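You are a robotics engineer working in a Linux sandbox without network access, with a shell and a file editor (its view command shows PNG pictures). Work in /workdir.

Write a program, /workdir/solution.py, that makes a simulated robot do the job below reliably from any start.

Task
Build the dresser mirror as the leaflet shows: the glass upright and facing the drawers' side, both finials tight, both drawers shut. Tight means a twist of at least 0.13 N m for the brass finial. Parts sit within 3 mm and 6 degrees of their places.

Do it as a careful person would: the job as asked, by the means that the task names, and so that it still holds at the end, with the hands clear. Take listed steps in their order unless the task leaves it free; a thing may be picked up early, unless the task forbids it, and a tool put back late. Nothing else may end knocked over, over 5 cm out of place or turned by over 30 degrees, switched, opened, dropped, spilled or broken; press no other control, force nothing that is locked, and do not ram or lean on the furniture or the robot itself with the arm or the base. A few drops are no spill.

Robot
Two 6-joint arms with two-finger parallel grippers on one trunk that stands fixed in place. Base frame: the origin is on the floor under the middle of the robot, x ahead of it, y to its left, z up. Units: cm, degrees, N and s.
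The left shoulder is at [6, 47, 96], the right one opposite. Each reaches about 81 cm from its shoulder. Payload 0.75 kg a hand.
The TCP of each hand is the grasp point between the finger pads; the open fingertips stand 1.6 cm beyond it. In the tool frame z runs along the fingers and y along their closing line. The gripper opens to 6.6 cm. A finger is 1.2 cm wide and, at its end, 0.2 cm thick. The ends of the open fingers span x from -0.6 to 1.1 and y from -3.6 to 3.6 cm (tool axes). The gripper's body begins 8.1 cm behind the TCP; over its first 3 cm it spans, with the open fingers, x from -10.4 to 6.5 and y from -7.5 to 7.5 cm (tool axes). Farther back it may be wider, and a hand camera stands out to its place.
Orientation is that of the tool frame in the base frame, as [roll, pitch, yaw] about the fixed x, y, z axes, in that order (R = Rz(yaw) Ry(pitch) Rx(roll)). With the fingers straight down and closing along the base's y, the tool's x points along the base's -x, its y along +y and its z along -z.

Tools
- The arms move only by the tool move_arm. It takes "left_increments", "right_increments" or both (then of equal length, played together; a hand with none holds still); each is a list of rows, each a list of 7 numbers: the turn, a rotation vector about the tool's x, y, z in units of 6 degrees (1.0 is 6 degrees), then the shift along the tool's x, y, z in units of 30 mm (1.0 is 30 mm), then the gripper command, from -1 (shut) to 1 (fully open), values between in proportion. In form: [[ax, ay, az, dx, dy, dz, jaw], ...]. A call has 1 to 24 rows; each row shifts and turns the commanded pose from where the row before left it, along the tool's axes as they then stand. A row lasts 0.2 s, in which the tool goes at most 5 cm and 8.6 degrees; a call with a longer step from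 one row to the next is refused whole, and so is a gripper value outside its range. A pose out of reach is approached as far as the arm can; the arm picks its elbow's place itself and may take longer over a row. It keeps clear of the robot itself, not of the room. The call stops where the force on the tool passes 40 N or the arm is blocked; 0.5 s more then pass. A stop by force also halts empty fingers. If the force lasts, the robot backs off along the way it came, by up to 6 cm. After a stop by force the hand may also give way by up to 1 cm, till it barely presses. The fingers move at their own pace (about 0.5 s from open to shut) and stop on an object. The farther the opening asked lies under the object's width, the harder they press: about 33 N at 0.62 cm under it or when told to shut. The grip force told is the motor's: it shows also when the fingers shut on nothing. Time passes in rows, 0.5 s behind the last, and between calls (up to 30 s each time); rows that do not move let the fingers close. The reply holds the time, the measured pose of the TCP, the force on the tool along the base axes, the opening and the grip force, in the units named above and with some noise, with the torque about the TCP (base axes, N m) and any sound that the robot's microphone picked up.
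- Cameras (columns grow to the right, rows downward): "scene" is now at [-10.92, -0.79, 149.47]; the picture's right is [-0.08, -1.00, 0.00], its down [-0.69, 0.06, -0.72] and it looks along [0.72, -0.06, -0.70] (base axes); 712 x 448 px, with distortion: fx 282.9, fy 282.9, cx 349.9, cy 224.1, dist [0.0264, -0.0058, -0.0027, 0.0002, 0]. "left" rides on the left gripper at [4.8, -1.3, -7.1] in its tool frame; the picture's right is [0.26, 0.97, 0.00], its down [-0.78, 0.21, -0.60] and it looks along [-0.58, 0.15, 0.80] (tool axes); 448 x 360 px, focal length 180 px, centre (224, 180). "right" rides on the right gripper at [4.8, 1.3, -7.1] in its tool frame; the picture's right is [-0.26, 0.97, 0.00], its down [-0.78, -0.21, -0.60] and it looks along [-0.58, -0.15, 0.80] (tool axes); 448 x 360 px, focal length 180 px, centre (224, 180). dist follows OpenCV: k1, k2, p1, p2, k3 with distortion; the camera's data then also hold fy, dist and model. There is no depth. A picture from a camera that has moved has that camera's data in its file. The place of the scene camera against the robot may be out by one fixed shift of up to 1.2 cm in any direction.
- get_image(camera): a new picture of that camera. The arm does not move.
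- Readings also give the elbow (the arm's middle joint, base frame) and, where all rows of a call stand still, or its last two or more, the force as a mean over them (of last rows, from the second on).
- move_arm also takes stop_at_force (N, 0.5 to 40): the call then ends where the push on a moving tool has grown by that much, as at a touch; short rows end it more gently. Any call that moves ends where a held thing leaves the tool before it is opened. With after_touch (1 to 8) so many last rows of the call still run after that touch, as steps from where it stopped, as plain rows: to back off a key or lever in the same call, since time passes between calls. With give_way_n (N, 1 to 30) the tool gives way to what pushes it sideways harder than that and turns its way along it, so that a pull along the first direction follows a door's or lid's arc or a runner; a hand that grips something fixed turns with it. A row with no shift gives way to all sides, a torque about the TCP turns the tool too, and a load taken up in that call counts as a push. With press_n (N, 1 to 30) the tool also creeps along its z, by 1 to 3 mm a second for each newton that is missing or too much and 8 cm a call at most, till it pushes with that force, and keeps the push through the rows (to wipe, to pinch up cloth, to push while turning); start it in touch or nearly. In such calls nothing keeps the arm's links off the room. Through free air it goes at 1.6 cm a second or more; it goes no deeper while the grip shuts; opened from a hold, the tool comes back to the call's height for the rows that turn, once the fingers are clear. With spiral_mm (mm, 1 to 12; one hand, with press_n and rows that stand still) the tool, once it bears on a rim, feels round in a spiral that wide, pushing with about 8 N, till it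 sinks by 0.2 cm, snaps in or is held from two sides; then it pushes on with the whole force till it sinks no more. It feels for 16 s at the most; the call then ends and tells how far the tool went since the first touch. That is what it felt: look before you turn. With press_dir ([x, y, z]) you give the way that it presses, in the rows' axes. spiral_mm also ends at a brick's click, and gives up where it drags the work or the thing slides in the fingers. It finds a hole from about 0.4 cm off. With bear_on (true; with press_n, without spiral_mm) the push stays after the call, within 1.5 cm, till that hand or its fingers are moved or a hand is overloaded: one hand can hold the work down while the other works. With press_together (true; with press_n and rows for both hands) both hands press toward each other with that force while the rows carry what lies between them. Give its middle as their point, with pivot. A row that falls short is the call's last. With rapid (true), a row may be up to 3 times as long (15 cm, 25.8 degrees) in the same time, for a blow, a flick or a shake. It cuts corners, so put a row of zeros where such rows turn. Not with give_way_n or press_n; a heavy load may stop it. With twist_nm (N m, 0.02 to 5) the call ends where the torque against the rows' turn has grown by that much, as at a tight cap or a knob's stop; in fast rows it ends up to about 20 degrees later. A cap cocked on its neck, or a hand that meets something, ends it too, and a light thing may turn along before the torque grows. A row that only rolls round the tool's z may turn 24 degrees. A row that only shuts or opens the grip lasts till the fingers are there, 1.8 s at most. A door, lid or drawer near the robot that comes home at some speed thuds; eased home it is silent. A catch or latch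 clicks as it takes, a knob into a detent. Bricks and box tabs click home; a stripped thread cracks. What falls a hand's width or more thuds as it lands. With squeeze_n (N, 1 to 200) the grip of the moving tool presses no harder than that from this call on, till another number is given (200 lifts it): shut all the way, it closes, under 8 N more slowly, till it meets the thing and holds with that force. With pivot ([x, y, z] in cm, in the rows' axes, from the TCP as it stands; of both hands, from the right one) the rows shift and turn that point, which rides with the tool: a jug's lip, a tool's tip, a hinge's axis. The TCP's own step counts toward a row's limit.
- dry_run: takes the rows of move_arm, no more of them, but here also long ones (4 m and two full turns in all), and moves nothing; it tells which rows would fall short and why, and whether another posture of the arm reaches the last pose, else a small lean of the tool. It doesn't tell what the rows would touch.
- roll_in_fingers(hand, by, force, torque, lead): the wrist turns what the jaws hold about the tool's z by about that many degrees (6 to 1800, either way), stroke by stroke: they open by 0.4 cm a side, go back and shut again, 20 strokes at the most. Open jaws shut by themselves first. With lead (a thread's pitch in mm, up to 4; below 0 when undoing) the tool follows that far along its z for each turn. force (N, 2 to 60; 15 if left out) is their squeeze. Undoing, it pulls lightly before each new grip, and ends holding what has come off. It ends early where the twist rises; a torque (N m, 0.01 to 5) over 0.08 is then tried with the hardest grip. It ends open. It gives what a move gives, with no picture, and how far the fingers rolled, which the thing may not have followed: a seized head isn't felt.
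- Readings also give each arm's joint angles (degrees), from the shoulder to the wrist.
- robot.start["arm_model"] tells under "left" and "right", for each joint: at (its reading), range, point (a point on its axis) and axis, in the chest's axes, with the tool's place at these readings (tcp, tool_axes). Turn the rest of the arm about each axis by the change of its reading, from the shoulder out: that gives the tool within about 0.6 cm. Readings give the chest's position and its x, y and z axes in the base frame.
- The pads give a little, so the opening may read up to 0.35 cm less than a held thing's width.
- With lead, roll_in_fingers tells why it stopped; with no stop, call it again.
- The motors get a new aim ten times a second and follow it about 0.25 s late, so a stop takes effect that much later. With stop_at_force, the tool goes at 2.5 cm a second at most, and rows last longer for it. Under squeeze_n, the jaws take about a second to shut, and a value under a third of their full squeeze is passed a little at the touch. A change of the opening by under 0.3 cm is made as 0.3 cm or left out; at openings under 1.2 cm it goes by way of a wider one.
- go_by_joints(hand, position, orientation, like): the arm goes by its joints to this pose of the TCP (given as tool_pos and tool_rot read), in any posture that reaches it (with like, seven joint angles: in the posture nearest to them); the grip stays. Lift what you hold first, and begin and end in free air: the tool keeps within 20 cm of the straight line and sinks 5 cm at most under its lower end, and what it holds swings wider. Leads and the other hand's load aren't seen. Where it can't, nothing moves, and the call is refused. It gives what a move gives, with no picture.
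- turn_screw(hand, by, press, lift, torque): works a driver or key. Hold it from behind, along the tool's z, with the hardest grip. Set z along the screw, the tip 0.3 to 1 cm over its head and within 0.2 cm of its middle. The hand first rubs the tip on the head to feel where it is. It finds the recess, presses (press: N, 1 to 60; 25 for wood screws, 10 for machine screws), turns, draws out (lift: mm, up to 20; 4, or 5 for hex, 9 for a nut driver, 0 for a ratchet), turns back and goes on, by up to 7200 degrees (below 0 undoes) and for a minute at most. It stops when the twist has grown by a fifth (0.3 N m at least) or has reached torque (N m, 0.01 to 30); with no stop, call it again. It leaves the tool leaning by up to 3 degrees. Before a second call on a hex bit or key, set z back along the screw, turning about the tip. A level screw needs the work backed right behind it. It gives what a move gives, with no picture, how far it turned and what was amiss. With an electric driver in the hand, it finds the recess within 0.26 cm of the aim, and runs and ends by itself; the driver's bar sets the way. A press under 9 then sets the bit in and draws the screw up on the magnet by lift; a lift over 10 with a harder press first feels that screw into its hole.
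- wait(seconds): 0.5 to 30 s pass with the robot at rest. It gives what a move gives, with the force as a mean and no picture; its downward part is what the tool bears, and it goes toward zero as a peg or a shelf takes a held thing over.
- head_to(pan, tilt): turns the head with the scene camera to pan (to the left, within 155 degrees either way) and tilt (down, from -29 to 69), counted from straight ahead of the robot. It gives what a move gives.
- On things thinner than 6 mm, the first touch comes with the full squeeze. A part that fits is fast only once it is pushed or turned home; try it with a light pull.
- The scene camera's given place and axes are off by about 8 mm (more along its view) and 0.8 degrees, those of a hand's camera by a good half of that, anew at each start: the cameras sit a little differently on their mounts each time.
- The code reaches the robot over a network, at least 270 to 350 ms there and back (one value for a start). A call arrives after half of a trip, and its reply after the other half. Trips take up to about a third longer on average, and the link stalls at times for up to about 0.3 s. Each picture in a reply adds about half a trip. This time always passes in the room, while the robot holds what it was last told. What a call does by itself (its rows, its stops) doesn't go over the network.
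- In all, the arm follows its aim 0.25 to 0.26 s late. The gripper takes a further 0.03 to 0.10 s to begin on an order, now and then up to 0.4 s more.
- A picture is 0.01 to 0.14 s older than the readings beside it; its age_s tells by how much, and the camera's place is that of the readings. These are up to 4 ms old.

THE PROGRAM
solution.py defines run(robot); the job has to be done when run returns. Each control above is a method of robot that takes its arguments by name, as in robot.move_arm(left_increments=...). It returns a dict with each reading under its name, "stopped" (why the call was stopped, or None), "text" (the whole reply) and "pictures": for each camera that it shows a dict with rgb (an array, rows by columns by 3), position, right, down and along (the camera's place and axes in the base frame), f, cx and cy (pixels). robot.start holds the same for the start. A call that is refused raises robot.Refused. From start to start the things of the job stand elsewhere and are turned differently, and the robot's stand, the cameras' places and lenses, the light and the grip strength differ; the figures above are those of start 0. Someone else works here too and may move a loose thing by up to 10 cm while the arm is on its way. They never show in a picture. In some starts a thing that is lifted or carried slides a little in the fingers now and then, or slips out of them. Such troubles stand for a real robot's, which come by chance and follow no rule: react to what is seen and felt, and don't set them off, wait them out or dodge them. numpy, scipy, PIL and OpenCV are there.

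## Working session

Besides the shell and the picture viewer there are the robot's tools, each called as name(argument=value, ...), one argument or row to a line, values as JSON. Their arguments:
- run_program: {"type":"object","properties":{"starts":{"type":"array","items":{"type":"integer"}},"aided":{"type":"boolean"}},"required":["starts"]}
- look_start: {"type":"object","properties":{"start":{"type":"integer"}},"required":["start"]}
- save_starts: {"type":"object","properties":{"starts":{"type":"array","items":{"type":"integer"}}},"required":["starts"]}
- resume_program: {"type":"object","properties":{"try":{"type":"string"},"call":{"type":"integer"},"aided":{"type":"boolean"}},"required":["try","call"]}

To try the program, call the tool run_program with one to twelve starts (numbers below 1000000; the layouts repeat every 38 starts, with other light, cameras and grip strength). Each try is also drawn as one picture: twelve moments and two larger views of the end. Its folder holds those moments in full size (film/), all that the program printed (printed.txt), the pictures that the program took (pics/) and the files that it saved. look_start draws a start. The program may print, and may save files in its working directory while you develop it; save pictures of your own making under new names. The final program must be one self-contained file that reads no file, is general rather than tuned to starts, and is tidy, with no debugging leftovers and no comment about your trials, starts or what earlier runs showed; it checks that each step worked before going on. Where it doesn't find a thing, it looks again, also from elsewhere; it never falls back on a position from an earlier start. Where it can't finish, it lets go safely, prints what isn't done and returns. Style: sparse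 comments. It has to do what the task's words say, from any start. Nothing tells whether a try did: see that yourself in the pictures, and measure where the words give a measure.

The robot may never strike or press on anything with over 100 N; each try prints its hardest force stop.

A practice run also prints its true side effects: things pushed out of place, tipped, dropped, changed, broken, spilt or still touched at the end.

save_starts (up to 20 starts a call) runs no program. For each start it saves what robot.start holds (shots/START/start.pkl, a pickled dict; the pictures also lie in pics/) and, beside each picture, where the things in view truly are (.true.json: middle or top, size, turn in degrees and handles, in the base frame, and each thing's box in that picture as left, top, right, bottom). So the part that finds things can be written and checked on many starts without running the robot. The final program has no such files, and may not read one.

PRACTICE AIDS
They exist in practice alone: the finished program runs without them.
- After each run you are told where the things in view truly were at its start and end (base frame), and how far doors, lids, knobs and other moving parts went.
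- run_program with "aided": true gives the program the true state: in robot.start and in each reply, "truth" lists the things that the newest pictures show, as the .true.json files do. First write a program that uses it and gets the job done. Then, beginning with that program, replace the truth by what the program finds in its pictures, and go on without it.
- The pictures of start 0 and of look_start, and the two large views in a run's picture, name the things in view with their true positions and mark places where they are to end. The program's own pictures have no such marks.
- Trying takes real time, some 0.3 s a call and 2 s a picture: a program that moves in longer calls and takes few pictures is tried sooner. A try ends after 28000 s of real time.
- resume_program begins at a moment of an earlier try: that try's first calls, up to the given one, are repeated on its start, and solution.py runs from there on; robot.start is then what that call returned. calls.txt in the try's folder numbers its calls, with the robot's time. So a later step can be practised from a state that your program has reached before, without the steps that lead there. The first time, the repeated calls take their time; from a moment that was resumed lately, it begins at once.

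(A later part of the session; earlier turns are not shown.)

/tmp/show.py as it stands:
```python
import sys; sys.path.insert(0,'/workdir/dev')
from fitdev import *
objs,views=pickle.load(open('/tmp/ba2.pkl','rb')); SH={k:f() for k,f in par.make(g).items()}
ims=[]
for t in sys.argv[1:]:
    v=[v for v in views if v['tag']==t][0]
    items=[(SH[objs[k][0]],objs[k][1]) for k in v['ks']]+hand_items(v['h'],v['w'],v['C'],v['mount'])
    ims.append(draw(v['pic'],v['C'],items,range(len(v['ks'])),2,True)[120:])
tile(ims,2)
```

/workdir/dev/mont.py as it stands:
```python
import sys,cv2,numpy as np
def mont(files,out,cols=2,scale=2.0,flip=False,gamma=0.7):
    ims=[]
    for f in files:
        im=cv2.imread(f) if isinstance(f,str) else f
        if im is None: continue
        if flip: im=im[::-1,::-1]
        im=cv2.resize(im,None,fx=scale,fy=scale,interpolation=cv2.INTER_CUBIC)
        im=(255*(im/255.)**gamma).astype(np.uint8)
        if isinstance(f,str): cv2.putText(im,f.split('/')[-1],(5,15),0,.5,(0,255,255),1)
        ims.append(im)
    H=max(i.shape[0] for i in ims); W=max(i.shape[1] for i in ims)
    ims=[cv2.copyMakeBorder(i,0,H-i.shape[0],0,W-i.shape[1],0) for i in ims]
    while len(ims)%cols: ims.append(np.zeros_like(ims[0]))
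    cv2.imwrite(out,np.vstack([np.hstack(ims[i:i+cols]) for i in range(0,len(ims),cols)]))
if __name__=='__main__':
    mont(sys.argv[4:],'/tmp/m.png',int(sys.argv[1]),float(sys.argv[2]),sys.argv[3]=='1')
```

```bash
cd /workdir; ls runs/004_start33; cat /tmp/tab.py; python3 /tmp/tab.py
```

```text
calls.txt
film
film.png
log.pkl
pics
printed.txt
solution.py
v_dr0.png
v_dr1.png
v_fin1.png
v_fin2.png
v_leaf0.png
v_leaf1.png
v_leaf2.png
v_leaf3.png
v_leaf4.png
v_mir0.png
v_mir1.png
v_mir2.png
v_pl0.png
v_pl1.png
v_pl2.png
v_rail0.png
v_scene.png
v_up0.png
v_up1.png
v_up2.png
v_up3.png
v_up4.png
import json,glob
for s in range(38):
    T={}
    seen=set()
    out=[]
    for c in ['scene','left','right']:
        try: d=json.load(open(f'shots/{s}/pics/000_{c}.true.json'))
        except: continue
        for t in d['things']:
            k=(t['name'],tuple(t['centre']))
            if k in seen: continue
            seen.add(k); out.append(t)
    out.sort(key=lambda t:t['name'])
    print(s,' | '.join(f"{t['name'].split()[-1][:4]} {t['centre'][0]:.0f},{t['centre'][1]:.0f},{t['centre'][2]:.1f} y{t['yaw']:.0f} t{t['tilt']}" for t in out))
    print('     sizes', {t['name'].split()[-1]:t['size'] for t in out})
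0 fini 39,9,76.1 y47 t90 | fini 47,-9,76.1 y-115 t90 | rail 59,-27,76.7 y91 t0 | mirr 65,-20,82.0 y-90 t0 | plin 55,9,77.8 y160 t0 | boar 53,5,75.2 y-90 t0 | upri 42,30,76.8 y-64 t90 | upri 48,30,76.8 y-64 t90 | draw 61,25,76.7 y-80 t0 | draw 49,-16,76.7 y92 t0
     sizes {'finial': [2.4, 2.4, 3.7], 'rail': [20.8, 2.4, 3.6], 'mirror': [16.4, 1.4, 14.2], 'plinth': [22.4, 10.4, 5.8], 'board': [74.0, 32.0, 2.5], 'upright': [2.2, 2.0, 20.9], 'drawer': [6.4, 10.7, 3.6]}
1 fini 34,-26,76.1 y-110 t90 | fini 36,-31,76.1 y179 t90 | rail 47,-34,76.7 y-79 t0 | mirr 58,-25,82.0 y-90 t0 | plin 52,0,77.8 y-90 t0 | boar 47,0,75.2 y-90 t0 | upri 36,24,76.8 y-56 t90 | upri 42,24,76.8 y-56 t90 | draw 54,21,76.7 y23 t0 | draw 37,-11,76.7 y-154 t0
     sizes {'finial': [2.4, 2.4, 3.7], 'rail': [20.8, 2.4, 3.6], 'mirror': [16.4, 1.4, 14.2], 'plinth': [22.4, 10.4, 5.8], 'board': [74.0, 32.0, 2.5], 'upright': [2.2, 2.0, 20.9], 'drawer': [6.4, 10.7, 3.6]}
2 fini 32,-19,76.1 y33 t90 | fini 32,-13,76.1 y-37 t90 | rail 48,-19,76.7 y89 t0 | mirr 58,-20,82.0 y-90 t0 | plin 52,5,77.8 y-90 t0 | boar 47,5,75.2 y-90 t0 | upri 36,29,76.8 y-57 t90 | upri 42,29,76.8 y-57 t90 | draw 59,27,76.7 y-121 t0 | draw 34,-2,76.7 y60 t0
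     sizes {'finial': [2.4, 2.4, 3.7], 'rail': [20.8, 2.4, 3.6], 'mirror': [16.4, 1.4, 14.2], 'plinth': [22.4, 10.4, 5.8], 'board': [74.0, 32.0, 2.5], 'upright': [2.2, 2.0, 20.9], 'drawer': [6.4, 10.7, 3.6]}
3 fini 40,7,76.1 y105 t90 | fini 48,-22,76.1 y-29 t90 | rail 58,-10,76.7 y74 t0 | mirr 65,-19,82.0 y-88 t0 | plin 57,9,77.8 y-166 t0 | boar 53,5,75.2 y-88 t0 | upri 41,30,76.8 y-45 t90 | upri 47,30,76.8 y-45 t90 | draw 60,28,76.7 y58 t0 | draw 38,-24,76.7 y-4 t0
     sizes {'finial': [2.4, 2.4, 3.7], 'rail': [20.8, 2.4, 3.6], 'mirror': [16.4, 1.4, 14.2], 'plinth': [22.4, 10.4, 5.8], 'board': [74.0, 32.0, 2.5], 'upright': [2.2, 2.0, 20.9], 'drawer': [6.4, 10.7, 3.6]}
4 fini 31,-31,76.1 y-2 t90 | fini 43,-10,76.1 y88 t90 | rail 40,-23,76.7 y-172 t0 | mirr 58,-25,82.0 y-92 t0 | plin 52,-0,77.8 y-92 t0 | boar 47,-0,75.2 y-92 t0 | upri 37,25,76.8 y-54 t90 | upri 43,24,76.8 y-54 t90 | draw 58,25,76.7 y105 t0 | draw 35,2,76.7 y-90 t0
     sizes {'finial': [2.4, 2.4, 3.7], 'rail': [20.8, 2.4, 3.6], 'mirror': [16.4, 1.4, 14.2], 'plinth': [22.4, 10.4, 5.8], 'board': [74.0, 32.0, 2.5], 'upright': [2.2, 2.0, 20.9], 'drawer': [6.4, 10.7, 3.6]}
5 fini 37,12,76.1 y9 t90 | fini 37,-16,76.1 y-28 t90 | rail 57,-17,76.7 y106 t0 | mirr 64,-15,82.0 y-90 t0 | plin 57,10,77.8 y-90 t0 | boar 52,10,75.2 y-90 t0 | upri 42,34,76.8 y-54 t90 | upri 48,34,76.8 y-54 t90 | draw 62,32,76.7 y31 t0 | draw 40,-5,76.7 y74 t0
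     sizes {'finial': [2.4, 2.4, 3.7], 'rail': [20.8, 2.4, 3.6], 'mirror': [16.4, 1.4, 14.2], 'plinth': [22.4, 10.4, 5.8], 'board': [74.0, 32.0, 2.5], 'upright': [2.2, 2.0, 20.9], 'drawer': [6.4, 10.7, 3.6]}
6 fini 46,-6,76.1 y-17 t90 | fini 57,-28,76.1 y106 t90 | rail 52,-20,76.7 y-93 t0 | mirr 61,-20,82.0 y-93 t0 | plin 56,5,77.8 y-93 t0 | boar 51,5,75.2 y-93 t0 | upri 42,30,76.8 y-43 t90 | upri 48,30,76.8 y-43 t90 | draw 58,25,76.7 y-15 t0 | draw 41,-12,76.7 y-93 t0
     sizes {'finial': [2.4, 2.4, 3.7], 'rail': [20.8, 2.4, 3.6], 'mirror': [16.4, 1.4, 14.2], 'plinth': [22.4, 10.4, 5.8], 'board': [74.0, 32.0, 2.5], 'upright': [2.2, 2.0, 20.9], 'drawer': [6.4, 10.7, 3.6]}
7 fini 32,-10,76.1 y-53 t90 | fini 33,3,76.1 y62 t90 | rail 48,-19,76.7 y104 t0 | mirr 58,-10,82.0 y-90 t0 | plin 50,13,77.8 y-157 t0 | boar 47,15,75.2 y-90 t0 | upri 36,39,76.8 y-70 t90 | upri 42,39,76.8 y-70 t90 | draw 60,34,76.7 y152 t0 | draw 38,-4,76.7 y-90 t0
     sizes {'finial': [2.4, 2.4, 3.7], 'rail': [20.8, 2.4, 3.6], 'mirror': [16.4, 1.4, 14.2], 'plinth': [22.4, 10.4, 5.8], 'board': [74.0, 32.0, 2.5], 'upright': [2.2, 2.0, 20.9], 'drawer': [6.4, 10.7, 3.6]}
8 fini 52,-14,76.1 y-91 t90 | fini 38,-31,76.1 y-162 t90 | rail 55,-33,76.7 y-122 t0 | mirr 64,-24,82.0 y-89 t0 | plin 57,1,77.8 y-89 t0 | boar 52,1,75.2 y-89 t0 | upri 42,25,76.8 y-47 t90 | upri 48,25,76.8 y-47 t90 | draw 65,26,76.7 y19 t0 | draw 41,-11,76.7 y64 t0
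     sizes {'finial': [2.4, 2.4, 3.7], 'rail': [20.8, 2.4, 3.6], 'mirror': [16.4, 1.4, 14.2], 'plinth': [22.4, 10.4, 5.8], 'board': [74.0, 32.0, 2.5], 'upright': [2.2, 2.0, 20.9], 'drawer': [6.4, 10.7, 3.6]}
9 fini 48,-28,76.1 y36 t90 | fini 39,-26,76.1 y-15 t90 | rail 50,-18,76.7 y179 t0 | mirr 65,-20,82.0 y-88 t0 | plin 58,5,77.8 y-88 t0 | boar 53,5,75.2 y-88 t0 | upri 42,29,76.8 y-51 t90 | upri 48,29,76.8 y-51 t90 | draw 66,29,76.7 y-169 t0 | draw 41,-8,76.7 y-130 t0
     sizes {'finial': [2.4, 2.4, 3.7], 'rail': [20.8, 2.4, 3.6], 'mirror': [16.4, 1.4, 14.2], 'plinth': [22.4, 10.4, 5.8], 'board': [74.0, 32.0, 2.5], 'upright': [2.2, 2.0, 20.9], 'drawer': [6.4, 10.7, 3.6]}
10 fini 40,11,76.1 y-91 t90 | fini 49,-8,76.1 y70 t90 | rail 54,-15,76.7 y-91 t0 | mirr 63,-15,82.0 y-91 t0 | plin 55,9,77.8 y-6 t0 | boar 52,10,75.2 y-91 t0 | upri 42,35,76.8 y-58 t90 | upri 48,35,76.8 y-58 t90 | draw 61,25,76.7 y-174 t0 | draw 41,-8,76.7 y149 t0
     sizes {'finial': [2.4, 2.4, 3.7], 'rail': [20.8, 2.4, 3.6], 'mirror': [16.4, 1.4, 14.2], 'plinth': [22.4, 10.4, 5.8], 'board': [74.0, 32.0, 2.5], 'upright': [2.2, 2.0, 20.9], 'drawer': [6.4, 10.7, 3.6]}
11 fini 34,7,76.1 y-4 t90 | fini 42,-27,76.1 y-53 t90 | rail 48,-18,76.7 y-93 t0 | mirr 56,-19,82.0 y-93 t0 | plin 51,6,77.8 y-93 t0 | boar 46,7,75.2 y-93 t0 | upri 37,32,76.8 y-49 t90 | upri 43,31,76.8 y-49 t90 | draw 54,26,76.7 y-63 t0 | draw 39,-13,76.7 y-98 t0
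     sizes {'finial': [2.4, 2.4, 3.7], 'rail': [20.8, 2.4, 3.6], 'mirror': [16.4, 1.4, 14.2], 'plinth': [22.4, 10.4, 5.8], 'board': [74.0, 32.0, 2.5], 'upright': [2.2, 2.0, 20.9], 'drawer': [6.4, 10.7, 3.6]}
12 fini 31,-19,76.1 y-170 t90 | fini 32,-23,76.1 y-172 t90 | rail 48,-20,76.7 y-91 t0 | mirr 58,-20,82.0 y-91 t0 | plin 50,2,77.8 y-25 t0 | boar 46,5,75.2 y-91 t0 | upri 36,30,76.8 y-71 t90 | upri 42,30,76.8 y-71 t90 | draw 53,29,76.7 y16 t0 | draw 37,-13,76.7 y-91 t0
     sizes {'finial': [2.4, 2.4, 3.7], 'rail': [20.8, 2.4, 3.6], 'mirror': [16.4, 1.4, 14.2], 'plinth': [22.4, 10.4, 5.8], 'board': [74.0, 32.0, 2.5], 'upright': [2.2, 2.0, 20.9], 'drawer': [6.4, 10.7, 3.6]}
13 fini 40,-34,76.1 y-106 t90 | fini 37,-38,76.1 y-147 t90 | rail 54,-30,76.7 y-90 t0 | mirr 64,-30,82.0 y-90 t0 | plin 57,-5,77.8 y-90 t0 | boar 52,-5,75.2 y-90 t0 | upri 42,20,76.8 y-55 t90 | upri 48,20,76.8 y-55 t90 | draw 64,22,76.7 y117 t0 | draw 41,-21,76.7 y-108 t0
     sizes {'finial': [2.4, 2.4, 3.7], 'rail': [20.8, 2.4, 3.6], 'mirror': [16.4, 1.4, 14.2], 'plinth': [22.4, 10.4, 5.8], 'board': [74.0, 32.0, 2.5], 'upright': [2.2, 2.0, 20.9], 'drawer': [6.4, 10.7, 3.6]}
14 fini 36,6,76.1 y-22 t90 | fini 37,-31,76.1 y-108 t90 | rail 50,-24,76.7 y-90 t0 | mirr 59,-24,82.0 y-90 t0 | plin 52,1,77.8 y-90 t0 | boar 47,1,75.2 y-90 t0 | upri 36,25,76.8 y-50 t90 | upri 42,26,76.8 y-50 t90 | draw 58,23,76.7 y155 t0 | draw 34,-22,76.7 y14 t0
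     sizes {'finial': [2.4, 2.4, 3.7], 'rail': [20.8, 2.4, 3.6], 'mirror': [16.4, 1.4, 14.2], 'plinth': [22.4, 10.4, 5.8], 'board': [74.0, 32.0, 2.5], 'upright': [2.2, 2.0, 20.9], 'drawer': [6.4, 10.7, 3.6]}
15 fini 43,4,76.1 y166 t90 | fini 43,-33,76.1 y14 t90 | rail 56,-20,76.7 y123 t0 | mirr 69,-25,82.0 y-90 t0 | plin 60,3,77.8 y6 t0 | boar 57,0,75.2 y-90 t0 | upri 46,25,76.8 y-80 t90 | upri 52,25,76.8 y-80 t90 | draw 64,23,76.7 y-117 t0 | draw 42,-23,76.7 y-28 t0
     sizes {'finial': [2.4, 2.4, 3.7], 'rail': [20.8, 2.4, 3.6], 'mirror': [16.4, 1.4, 14.2], 'plinth': [22.4, 10.4, 5.8], 'board': [74.0, 32.0, 2.5], 'upright': [2.2, 2.0, 20.9], 'drawer': [6.4, 10.7, 3.6]}
16 fini 32,-21,76.1 y3 t90 | fini 51,-27,76.1 y52 t90 | rail 33,4,76.7 y111 t0 | mirr 59,-19,82.0 y-89 t0 | plin 52,6,77.8 y-89 t0 | boar 47,6,75.2 y-89 t0 | upri 36,30,76.8 y-53 t90 | upri 42,30,76.8 y-53 t90 | draw 54,28,76.7 y29 t0 | draw 34,-14,76.7 y-90 t0
     sizes {'finial': [2.4, 2.4, 3.7], 'rail': [20.8, 2.4, 3.6], 'mirror': [16.4, 1.4, 14.2], 'plinth': [22.4, 10.4, 5.8], 'board': [74.0, 32.0, 2.5], 'upright': [2.2, 2.0, 20.9], 'drawer': [6.4, 10.7, 3.6]}
17 fini 38,16,76.1 y-36 t90 | fini 40,-18,76.1 y-175 t90 | rail 58,-16,76.7 y82 t0 | mirr 64,-10,82.0 y-90 t0 | plin 57,15,77.8 y-90 t0 | boar 52,15,75.2 y-90 t0 | upri 42,39,76.8 y-51 t90 | upri 48,39,76.8 y-51 t90 | draw 59,41,76.7 y9 t0 | draw 45,-8,76.7 y-119 t0
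     sizes {'finial': [2.4, 2.4, 3.7], 'rail': [20.8, 2.4, 3.6], 'mirror': [16.4, 1.4, 14.2], 'plinth': [22.4, 10.4, 5.8], 'board': [74.0, 32.0, 2.5], 'upright': [2.2, 2.0, 20.9], 'drawer': [6.4, 10.7, 3.6]}
18 fini 38,-19,76.1 y64 t90 | fini 42,-5,76.1 y-132 t90 | rail 55,-19,76.7 y-90 t0 | mirr 64,-19,82.0 y-90 t0 | plin 57,6,77.8 y-90 t0 | boar 52,6,75.2 y-90 t0 | upri 42,30,76.8 y-51 t90 | upri 48,30,76.8 y-51 t90 | draw 65,26,76.7 y18 t0 | draw 43,-13,76.7 y-90 t0
     sizes {'finial': [2.4, 2.4, 3.7], 'rail': [20.8, 2.4, 3.6], 'mirror': [16.4, 1.4, 14.2], 'plinth': [22.4, 10.4, 5.8], 'board': [74.0, 32.0, 2.5], 'upright': [2.2, 2.0, 20.9], 'drawer': [6.4, 10.7, 3.6]}
19 fini 29,-5,76.1 y-13 t90 | fini 28,-23,76.1 y123 t90 | rail 46,-20,76.7 y-73 t0 | mirr 54,-22,82.0 y-91 t0 | plin 47,4,77.8 y-170 t0 | boar 43,3,75.2 y-91 t0 | upri 32,28,76.8 y-62 t90 | upri 38,28,76.8 y-62 t90 | draw 50,21,76.7 y47 t0 | draw 33,-16,76.7 y-79 t0
     sizes {'finial': [2.4, 2.4, 3.7], 'rail': [20.8, 2.4, 3.6], 'mirror': [16.4, 1.4, 14.2], 'plinth': [22.4, 10.4, 5.8], 'board': [74.0, 32.0, 2.5], 'upright': [2.2, 2.0, 20.9], 'drawer': [6.4, 10.7, 3.6]}
20 fini 41,-17,76.1 y-56 t90 | fini 38,-10,76.1 y-175 t90 | rail 55,-9,76.7 y-88 t0 | mirr 64,-8,82.0 y-88 t0 | plin 56,16,77.8 y-88 t0 | boar 52,16,75.2 y-88 t0 | upri 40,40,76.8 y-52 t90 | upri 46,41,76.8 y-52 t90 | draw 64,38,76.7 y161 t0 | draw 38,15,76.7 y168 t0
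     sizes {'finial': [2.4, 2.4, 3.7], 'rail': [20.8, 2.4, 3.6], 'mirror': [16.4, 1.4, 14.2], 'plinth': [22.4, 10.4, 5.8], 'board': [74.0, 32.0, 2.5], 'upright': [2.2, 2.0, 20.9], 'drawer': [6.4, 10.7, 3.6]}
21 fini 34,-32,76.1 y123 t90 | fini 32,-17,76.1 y84 t90 | rail 49,-28,76.7 y-54 t0 | mirr 58,-30,82.0 y-90 t0 | plin 52,-5,77.8 y-90 t0 | boar 47,-5,75.2 y-90 t0 | upri 36,19,76.8 y-57 t90 | upri 42,19,76.8 y-57 t90 | draw 53,20,76.7 y94 t0 | draw 32,-2,76.7 y85 t0
     sizes {'finial': [2.4, 2.4, 3.7], 'rail': [20.8, 2.4, 3.6], 'mirror': [16.4, 1.4, 14.2], 'plinth': [22.4, 10.4, 5.8], 'board': [74.0, 32.0, 2.5], 'upright': [2.2, 2.0, 20.9], 'drawer': [6.4, 10.7, 3.6]}
22 fini 28,-4,76.1 y118 t90 | fini 42,-16,76.1 y-46 t90 | rail 45,-34,76.7 y123 t0 | mirr 54,-25,82.0 y-90 t0 | plin 45,3,77.8 y-179 t0 | boar 42,0,75.2 y-90 t0 | upri 32,24,76.8 y-54 t90 | upri 38,24,76.8 y-54 t90 | draw 54,25,76.7 y-92 t0 | draw 32,-13,76.7 y61 t0
     sizes {'finial': [2.4, 2.4, 3.7], 'rail': [20.8, 2.4, 3.6], 'mirror': [16.4, 1.4, 14.2], 'plinth': [22.4, 10.4, 5.8], 'board': [74.0, 32.0, 2.5], 'upright': [2.2, 2.0, 20.9], 'drawer': [6.4, 10.7, 3.6]}
23 fini 27,-6,76.1 y57 t90 | fini 36,-20,76.1 y162 t90 | rail 44,-20,76.7 y-90 t0 | mirr 54,-20,82.0 y-90 t0 | plin 47,5,77.8 y-90 t0 | boar 42,5,75.2 y-90 t0 | upri 32,29,76.8 y-49 t90 | upri 38,29,76.8 y-49 t90 | draw 53,31,76.7 y53 t0 | draw 33,-14,76.7 y-90 t0
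     sizes {'finial': [2.4, 2.4, 3.7], 'rail': [20.8, 2.4, 3.6], 'mirror': [16.4, 1.4, 14.2], 'plinth': [22.4, 10.4, 5.8], 'board': [74.0, 32.0, 2.5], 'upright': [2.2, 2.0, 20.9], 'drawer': [6.4, 10.7, 3.6]}
24 fini 32,-8,76.1 y-102 t90 | fini 41,-24,76.1 y34 t90 | rail 47,-24,76.7 y-90 t0 | mirr 56,-25,82.0 y-90 t0 | plin 50,0,77.8 y-90 t0 | boar 44,0,75.2 y-90 t0 | upri 34,25,76.8 y-45 t90 | upri 40,25,76.8 y-45 t90 | draw 56,26,76.7 y-116 t0 | draw 39,-11,76.7 y178 t0
     sizes {'finial': [2.4, 2.4, 3.7], 'rail': [20.8, 2.4, 3.6], 'mirror': [16.4, 1.4, 14.2], 'plinth': [22.4, 10.4, 5.8], 'board': [74.0, 32.0, 2.5], 'upright': [2.2, 2.0, 20.9], 'drawer': [6.4, 10.7, 3.6]}
25 fini 34,-15,76.1 y76 t90 | rail 34,14,76.7 y99 t0 | mirr 60,-10,82.0 y-89 t0 | plin 51,7,77.8 y7 t0 | boar 48,15,75.2 y-89 t0 | upri 37,39,76.8 y-75 t90 | upri 43,39,76.8 y-75 t90 | draw 55,41,76.7 y-92 t0 | draw 40,-5,76.7 y83 t0
     sizes {'finial': [2.4, 2.4, 3.7], 'rail': [20.8, 2.4, 3.6], 'mirror': [16.4, 1.4, 14.2], 'plinth': [22.4, 10.4, 5.8], 'board': [74.0, 32.0, 2.5], 'upright': [2.2, 2.0, 20.9], 'drawer': [6.4, 10.7, 3.6]}
26 fini 43,-5,76.1 y-128 t90 | fini 37,-2,76.1 y-59 t90 | rail 55,-18,76.7 y-90 t0 | mirr 64,-18,82.0 y-90 t0 | plin 56,15,77.8 y88 t0 | boar 52,7,75.2 y-90 t0 | upri 42,32,76.8 y-53 t90 | upri 48,31,76.8 y-53 t90 | draw 64,31,76.7 y-90 t0 | draw 40,-14,76.7 y87 t0
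     sizes {'finial': [2.4, 2.4, 3.7], 'rail': [20.8, 2.4, 3.6], 'mirror': [16.4, 1.4, 14.2], 'plinth': [22.4, 10.4, 5.8], 'board': [74.0, 32.0, 2.5], 'upright': [2.2, 2.0, 20.9], 'drawer': [6.4, 10.7, 3.6]}
27 fini 32,-15,76.1 y-41 t90 | fini 33,-27,76.1 y-13 t90 | rail 47,-27,76.7 y-29 t0 | mirr 59,-28,82.0 y-90 t0 | plin 53,-3,77.8 y-90 t0 | boar 48,-3,75.2 y-90 t0 | upri 37,21,76.8 y-58 t90 | upri 43,21,76.8 y-58 t90 | draw 56,20,76.7 y75 t0 | draw 36,-4,76.7 y155 t0
     sizes {'finial': [2.4, 2.4, 3.7], 'rail': [20.8, 2.4, 3.6], 'mirror': [16.4, 1.4, 14.2], 'plinth': [22.4, 10.4, 5.8], 'board': [74.0, 32.0, 2.5], 'upright': [2.2, 2.0, 20.9], 'drawer': [6.4, 10.7, 3.6]}
28 fini 38,-4,76.1 y57 t90 | fini 44,-5,76.1 y127 t90 | rail 50,-15,76.7 y-90 t0 | mirr 58,-15,82.0 y-90 t0 | plin 52,10,77.8 y-90 t0 | boar 47,10,75.2 y-90 t0 | upri 36,34,76.8 y-45 t90 | upri 42,34,76.8 y-45 t90 | draw 59,28,76.7 y-3 t0 | draw 31,-10,76.7 y177 t0
     sizes {'finial': [2.4, 2.4, 3.7], 'rail': [20.8, 2.4, 3.6], 'mirror': [16.4, 1.4, 14.2], 'plinth': [22.4, 10.4, 5.8], 'board': [74.0, 32.0, 2.5], 'upright': [2.2, 2.0, 20.9], 'drawer': [6.4, 10.7, 3.6]}
29 fini 34,2,76.1 y27 t90 | fini 38,-6,76.1 y86 t90 | rail 50,-29,76.7 y86 t0 | mirr 58,-20,82.0 y-90 t0 | plin 53,9,77.8 y-169 t0 | boar 47,5,75.2 y-90 t0 | upri 36,30,76.8 y-46 t90 | upri 42,30,76.8 y-46 t90 | draw 53,31,76.7 y-150 t0 | draw 31,-18,76.7 y15 t0
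     sizes {'finial': [2.4, 2.4, 3.7], 'rail': [20.8, 2.4, 3.6], 'mirror': [16.4, 1.4, 14.2], 'plinth': [22.4, 10.4, 5.8], 'board': [74.0, 32.0, 2.5], 'upright': [2.2, 2.0, 20.9], 'drawer': [6.4, 10.7, 3.6]}
30 fini 30,-18,76.1 y-79 t90 | fini 41,-8,76.1 y173 t90 | rail 48,-23,76.7 y-89 t0 | mirr 54,-14,82.0 y-91 t0 | plin 45,14,77.8 y-177 t0 | boar 43,11,75.2 y-91 t0 | upri 32,35,76.8 y-65 t90 | upri 38,35,76.8 y-65 t90 | draw 50,32,76.7 y-130 t0 | draw 33,0,76.7 y-80 t0
     sizes {'finial': [2.4, 2.4, 3.7], 'rail': [20.8, 2.4, 3.6], 'mirror': [16.4, 1.4, 14.2], 'plinth': [22.4, 10.4, 5.8], 'board': [74.0, 32.0, 2.5], 'upright': [2.2, 2.0, 20.9], 'drawer': [6.4, 10.7, 3.6]}
31 fini 34,-17,76.1 y113 t90 | fini 51,1,76.1 y3 t90 | rail 40,-5,76.7 y8 t0 | mirr 56,-10,82.0 y-92 t0 | plin 50,22,77.8 y-92 t0 | boar 46,16,75.2 y-92 t0 | upri 36,40,76.8 y-46 t90 | upri 42,40,76.8 y-46 t90 | draw 66,16,76.3 y129 t5 | draw 36,4,76.7 y90 t0
     sizes {'finial': [2.4, 2.4, 3.7], 'rail': [20.8, 2.4, 3.6], 'mirror': [16.4, 1.4, 14.2], 'plinth': [22.4, 10.4, 5.8], 'board': [74.0, 32.0, 2.5], 'upright': [2.2, 2.0, 20.9], 'drawer': [6.4, 10.7, 3.6]}
32 fini 40,-22,76.1 y-15 t90 | fini 46,-22,76.1 y166 t90 | rail 43,-13,76.7 y30 t0 | mirr 64,-19,82.0 y-89 t0 | plin 57,6,77.8 y-89 t0 | boar 52,6,75.2 y-89 t0 | upri 41,30,76.8 y-54 t90 | upri 47,30,76.8 y-54 t90 | draw 63,28,76.7 y-150 t0 | draw 38,8,76.7 y8 t0
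     sizes {'finial': [2.4, 2.4, 3.7], 'rail': [20.8, 2.4, 3.6], 'mirror': [16.4, 1.4, 14.2], 'plinth': [22.4, 10.4, 5.8], 'board': [74.0, 32.0, 2.5], 'upright': [2.2, 2.0, 20.9], 'drawer': [6.4, 10.7, 3.6]}
33 fini 41,-18,76.1 y124 t90 | fini 42,2,76.1 y-30 t90 | rail 49,-14,76.7 y-89 t0 | mirr 58,-14,82.0 y-89 t0 | leaf 79,37,87.3 y-99 t0 | plin 51,11,77.8 y-89 t0 | boar 46,11,75.2 y-89 t0 | upri 35,36,76.8 y-43 t90 | upri 41,36,76.8 y-43 t90 | draw 58,30,76.7 y-133 t0 | draw 34,7,76.7 y-8 t0
     sizes {'finial': [2.4, 2.4, 3.7], 'rail': [20.8, 2.4, 3.6], 'mirror': [16.4, 1.4, 14.2], 'leaflet': [42.0, 19.3, 26.5], 'plinth': [22.4, 10.4, 5.8], 'board': [74.0, 32.0, 2.5], 'upright': [2.2, 2.0, 20.9], 'drawer': [6.4, 10.7, 3.6]}
34 fini 34,6,76.1 y-8 t90 | fini 31,-15,76.1 y42 t90 | rail 50,-10,76.7 y-90 t0 | mirr 58,-10,82.0 y-90 t0 | plin 52,15,77.8 y-90 t0 | boar 47,15,75.2 y-90 t0 | upri 36,39,76.8 y-57 t90 | upri 42,39,76.8 y-57 t90 | draw 66,20,76.3 y119 t6 | draw 31,15,76.7 y166 t0
     sizes {'finial': [2.4, 2.4, 3.7], 'rail': [20.8, 2.4, 3.6], 'mirror': [16.4, 1.4, 14.2], 'plinth': [22.4, 10.4, 5.8], 'board': [74.0, 32.0, 2.5], 'upright': [2.2, 2.0, 20.9], 'drawer': [6.4, 10.7, 3.6]}
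35 fini 39,-21,76.1 y-138 t90 | fini 27,-13,76.1 y-52 t90 | rail 50,-38,76.7 y-93 t0 | mirr 54,-30,82.0 y-90 t0 | plin 47,-5,77.8 y-90 t0 | boar 42,-5,75.2 y-90 t0 | upri 32,20,76.8 y-46 t90 | upri 38,20,76.8 y-46 t90 | draw 49,14,76.7 y-94 t0 | draw 30,-2,76.7 y-16 t0
     sizes {'finial': [2.4, 2.4, 3.7], 'rail': [20.8, 2.4, 3.6], 'mirror': [16.4, 1.4, 14.2], 'plinth': [22.4, 10.4, 5.8], 'board': [74.0, 32.0, 2.5], 'upright': [2.2, 2.0, 20.9], 'drawer': [6.4, 10.7, 3.6]}
36 fini 40,-6,76.1 y1 t90 | fini 35,-27,76.1 y62 t90 | rail 51,-20,76.7 y-88 t0 | mirr 60,-20,82.0 y-88 t0 | plin 52,9,77.8 y92 t0 | boar 48,5,75.2 y-88 t0 | upri 36,29,76.8 y-47 t90 | upri 42,29,76.8 y-47 t90 | draw 59,32,76.7 y169 t0 | draw 33,5,76.7 y-152 t0
     sizes {'finial': [2.4, 2.4, 3.7], 'rail': [20.8, 2.4, 3.6], 'mirror': [16.4, 1.4, 14.2], 'plinth': [22.4, 10.4, 5.8], 'board': [74.0, 32.0, 2.5], 'upright': [2.2, 2.0, 20.9], 'drawer': [6.4, 10.7, 3.6]}
37 fini 42,-17,76.1 y90 t90 | fini 38,-30,76.1 y27 t90 | rail 54,-24,76.7 y-89 t0 | mirr 63,-24,82.0 y-89 t0 | plin 56,-6,77.8 y4 t0 | boar 51,1,75.2 y-89 t0 | upri 40,25,76.8 y-60 t90 | upri 46,25,76.8 y-60 t90 | draw 59,24,76.7 y-3 t0 | draw 37,-6,76.7 y-28 t0
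     sizes {'finial': [2.4, 2.4, 3.7], 'rail': [20.8, 2.4, 3.6], 'mirror': [16.4, 1.4, 14.2], 'plinth': [22.4, 10.4, 5.8], 'board': [74.0, 32.0, 2.5], 'upright': [2.2, 2.0, 20.9], 'drawer': [6.4, 10.7, 3.6]}
```

```bash
cd /workdir; python3 dev/mont.py 2 2.0 1 runs/004_start33/v_leaf[0-3].png; cp /tmp/m.png /tmp/m1.png; python3 dev/mont.py 3 1.4 1 runs/005_start23/v_fin0[0-2].png runs/005_start23/v_fin1[0-2].png runs/005_start23/v_pl[034].png
```

```text
(no output)
```

View /tmp/m1.png

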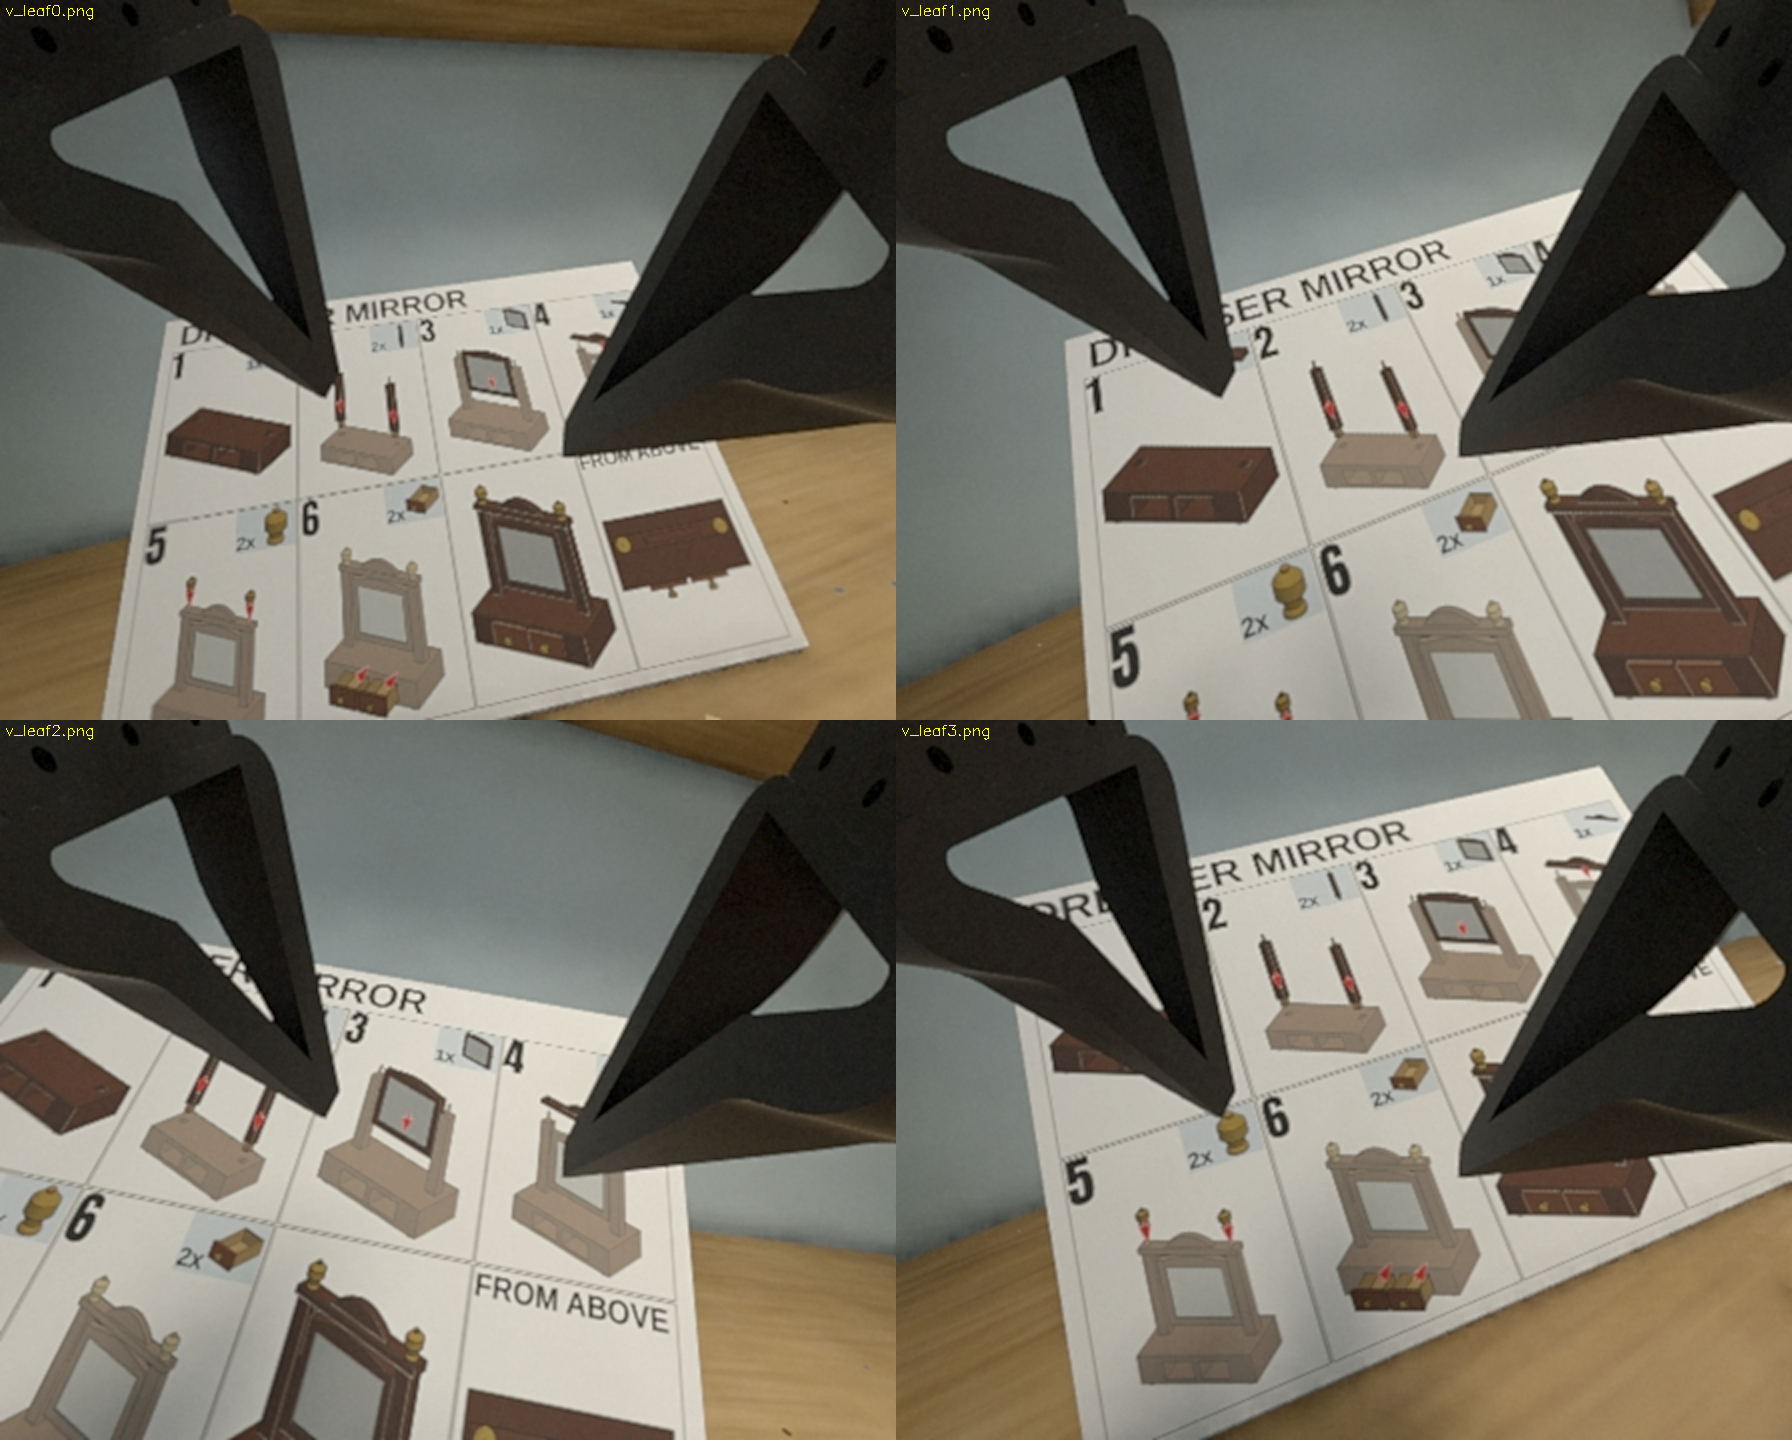

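View /tmp/m.png

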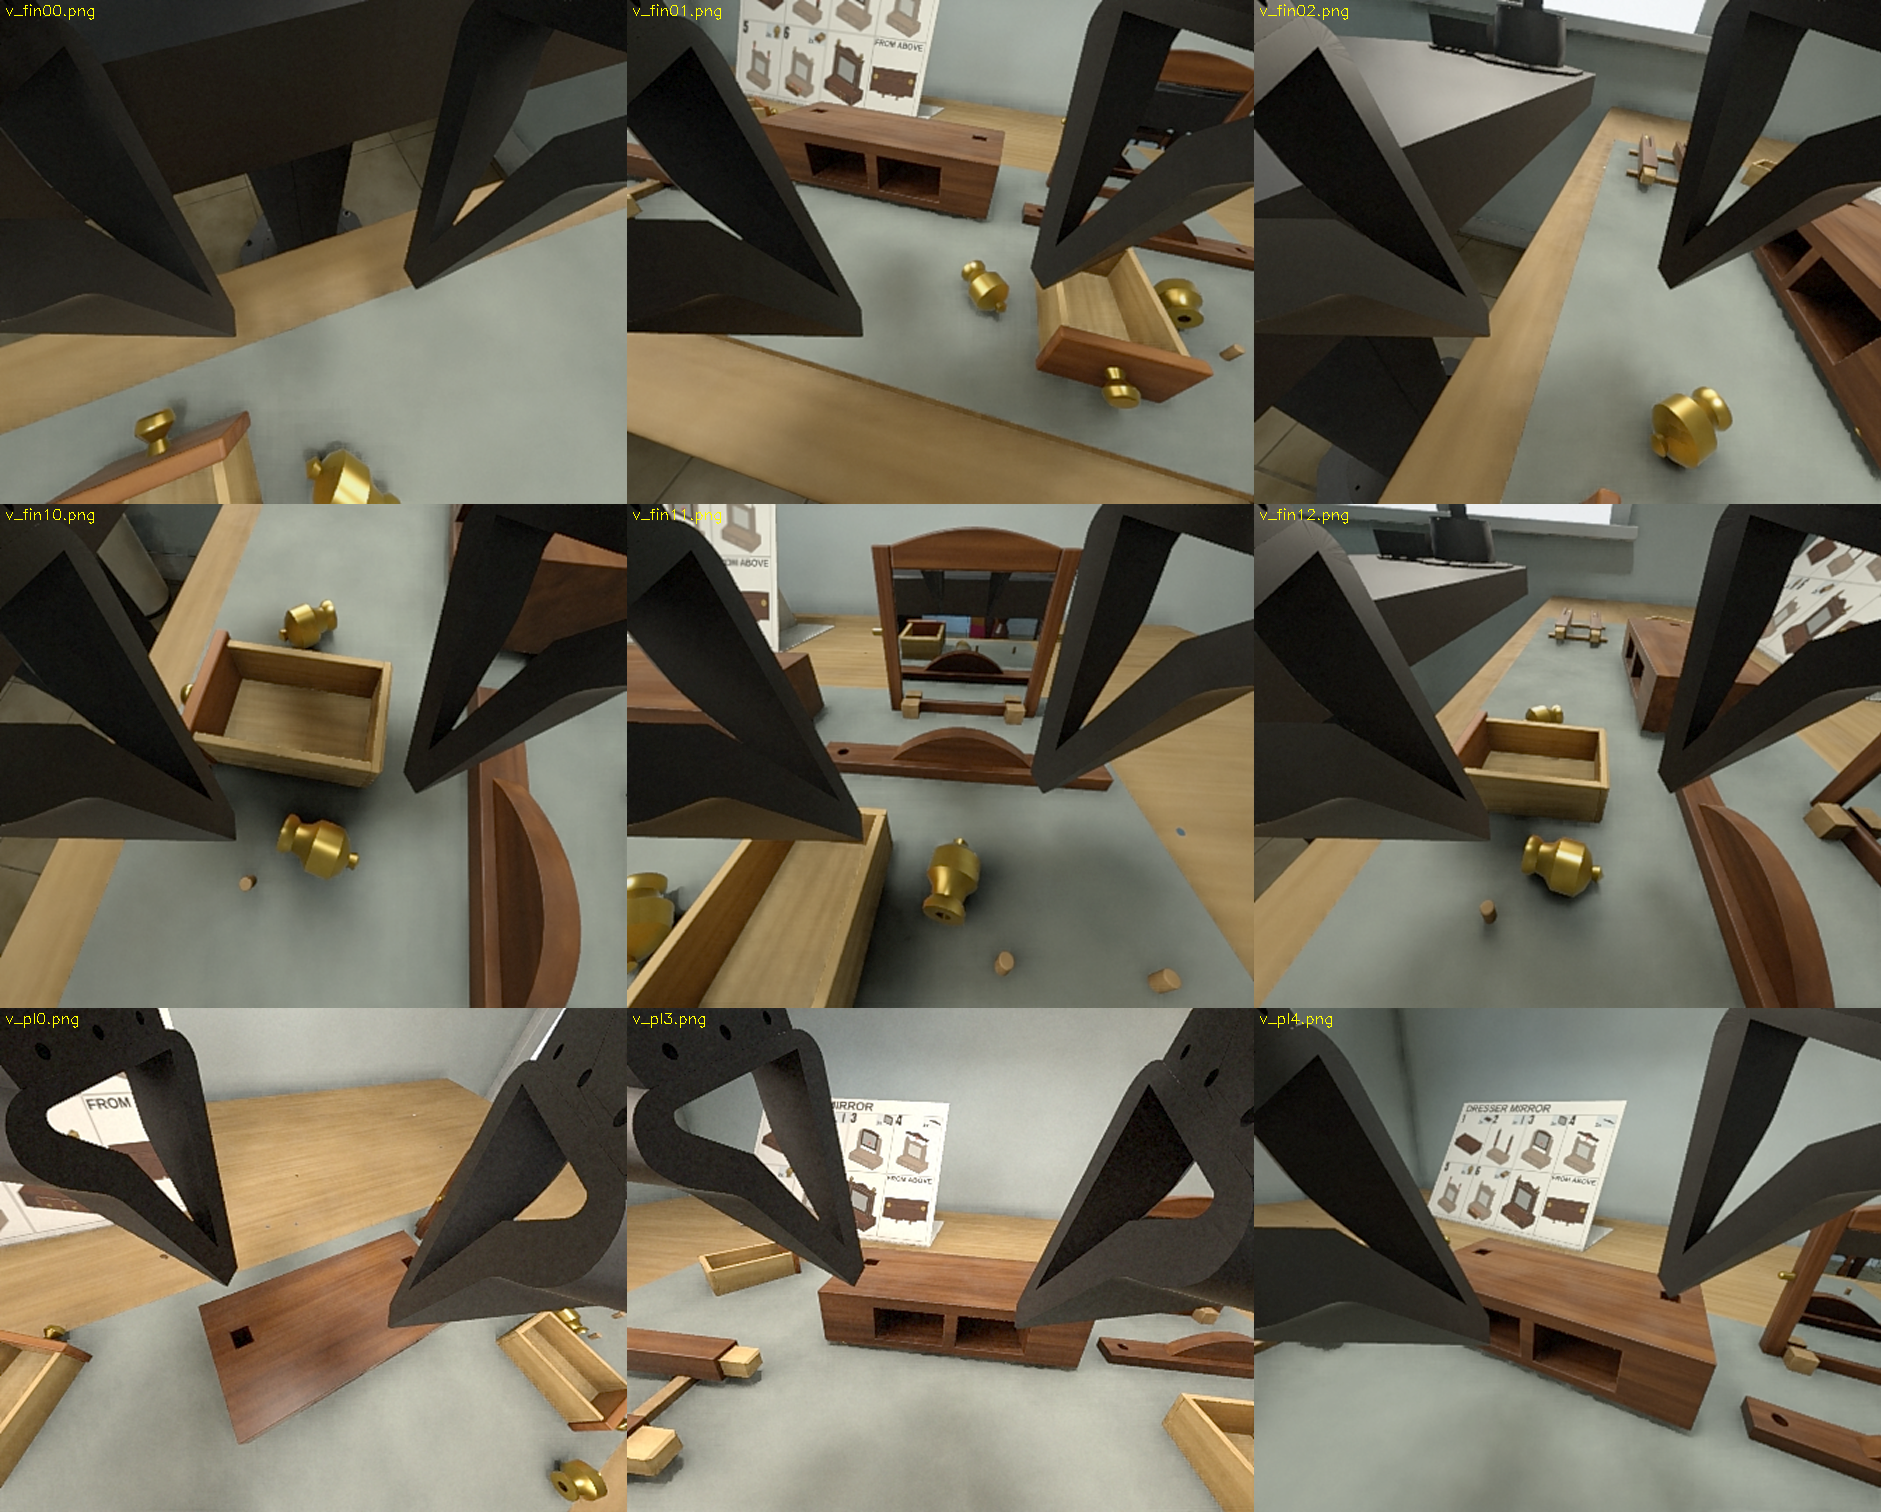

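```bash
cd /workdir/dev; python3 - <<'E'
import json
P=json.load(open('par.json'))
P.update(op_z1=4.8,mi_tr=11.97,ba_x0=-29.0,ba_y0=-13,ba_y1=-3,pg_x0=22.,pg_x1=27.,pg_y=-9.,dr_z=0.0,dr_h=3.15,kn_s=.25,kn_r=.6,kn_a=.5,kn_b=1.1,pin_r=.25,te_w=.7)
json.dump(P,open('par.json','w'))
E
time python3 /tmp/f4.py >/dev/null; time python3 /tmp/f5.py "[3,2,1.5,1,.8,.6]"; python3 /tmp/show.py 23fin10 23fin11 23pl3 23mir1 23up1 23up3
```

```text
3 43276 0.5053474206943065
2 43068 0.35672710090875626
1.5 42923 0.33028505742549896
1 42124 0.309145525097847
0.8 41221 0.2869659513235092
0.6 39234 0.25770046561956406
{'pl_foot': 0.16, 'mo_x': 8.8, 'mo_y': 1.52, 'mo_w': 0.7, 'op_x0': 0.55, 'op_x1': 6.47, 'op_z0': 1.33, 'op_z1': 4.77, 'up_len': 16.5, 'up_ten': 2.02, 'te_w': 0.74, 'te_tap': 0.07, 'gr_z': 8.72, 'gr_w': 0.42, 'gr_d': 0.58, 'st_r': 0.26, 'mi_w': 7.19, 'mi_st': 1.17, 'mi_h': 13.18, 'mi_side': 13.04, 'mi_tr': 11.95, 'mi_br': 1.26, 'mi_b0': 0.13, 'mi_rt': 0.64, 'mi_bt': 0.65, 'pin_z': 7.38, 'pin_r': 0.26, 'ra_h': 1.1, 'ra_hole': 0.38, 'cr_w': 4.91, 'cr_t': 1.16, 'ra_x': 8.85, 'dr_w': 2.74, 'dr_l': 8.61, 'dr_h': 3.17, 'dr_z': -0.07, 'dr_t': 0.41, 'dr_fl': 0.43, 'dr_ft': 0.62, 'kn_r': 0.55, 'kn_s': 0.22, 'kn_z': 1.85, 'kn_a': 0.38, 'kn_b': 1.04, 'bo_t': 0.79, 'ba_x0': -29.01, 'ba_x1': -18.98, 'ba_w': 0.49, 'ba_y0': -13.0, 'ba_y1': -3.0, 'bl_x': 5.02, 'bl_w': 0.8, 'bl_in': 0.75, 'bl_out': 1.96, 'mi_cx': 25.04, 'mi_cy': 11.52, 'pg_x0': 21.95, 'pg_x1': 27.01, 'pg_y': -9.02, 'pg_r': 0.27, 'pg_h': 1.02}
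[('23rail2', 0.32), ('23mir2', 0.37), ('33up3', 0.36), ('33pl0', 0.32), ('33pl2', 0.37), ('33fin1', 0.33), ('33fin2', 0.32), ('33mir2', 0.45)]
[('plinth', [0.0, 0.01, -0.0, 0.01, 0.05, -0.02]), ('upright', [-0.02, 0.08, 0.01, 0.0, -0.02, 0.02]), ('drawer', [0.03, -0.08, -0.01, -0.02, -0.0, -0.21]), ('upright', [0.01, 0.1, -0.01, -0.03, -0.02, 0.05]), ('drawer', [-0.14, -0.07, -0.0, -0.01, -0.02, -0.14]), ('mirror', [0.02, -0.03, -0.02, 0.02, -0.22, -0.13]), ('rail', [0.01, -0.02, 0.03, 0.06, -0.04, -0.08]), ('board', [-0.03, 0.04, 0.01, 0.03, -0.0, -0.04])]
real	0m8.806s
user	0m15.384s
sys	0m0.606s

real	0m6.055s
user	0m5.981s
sys	0m0.249s
```

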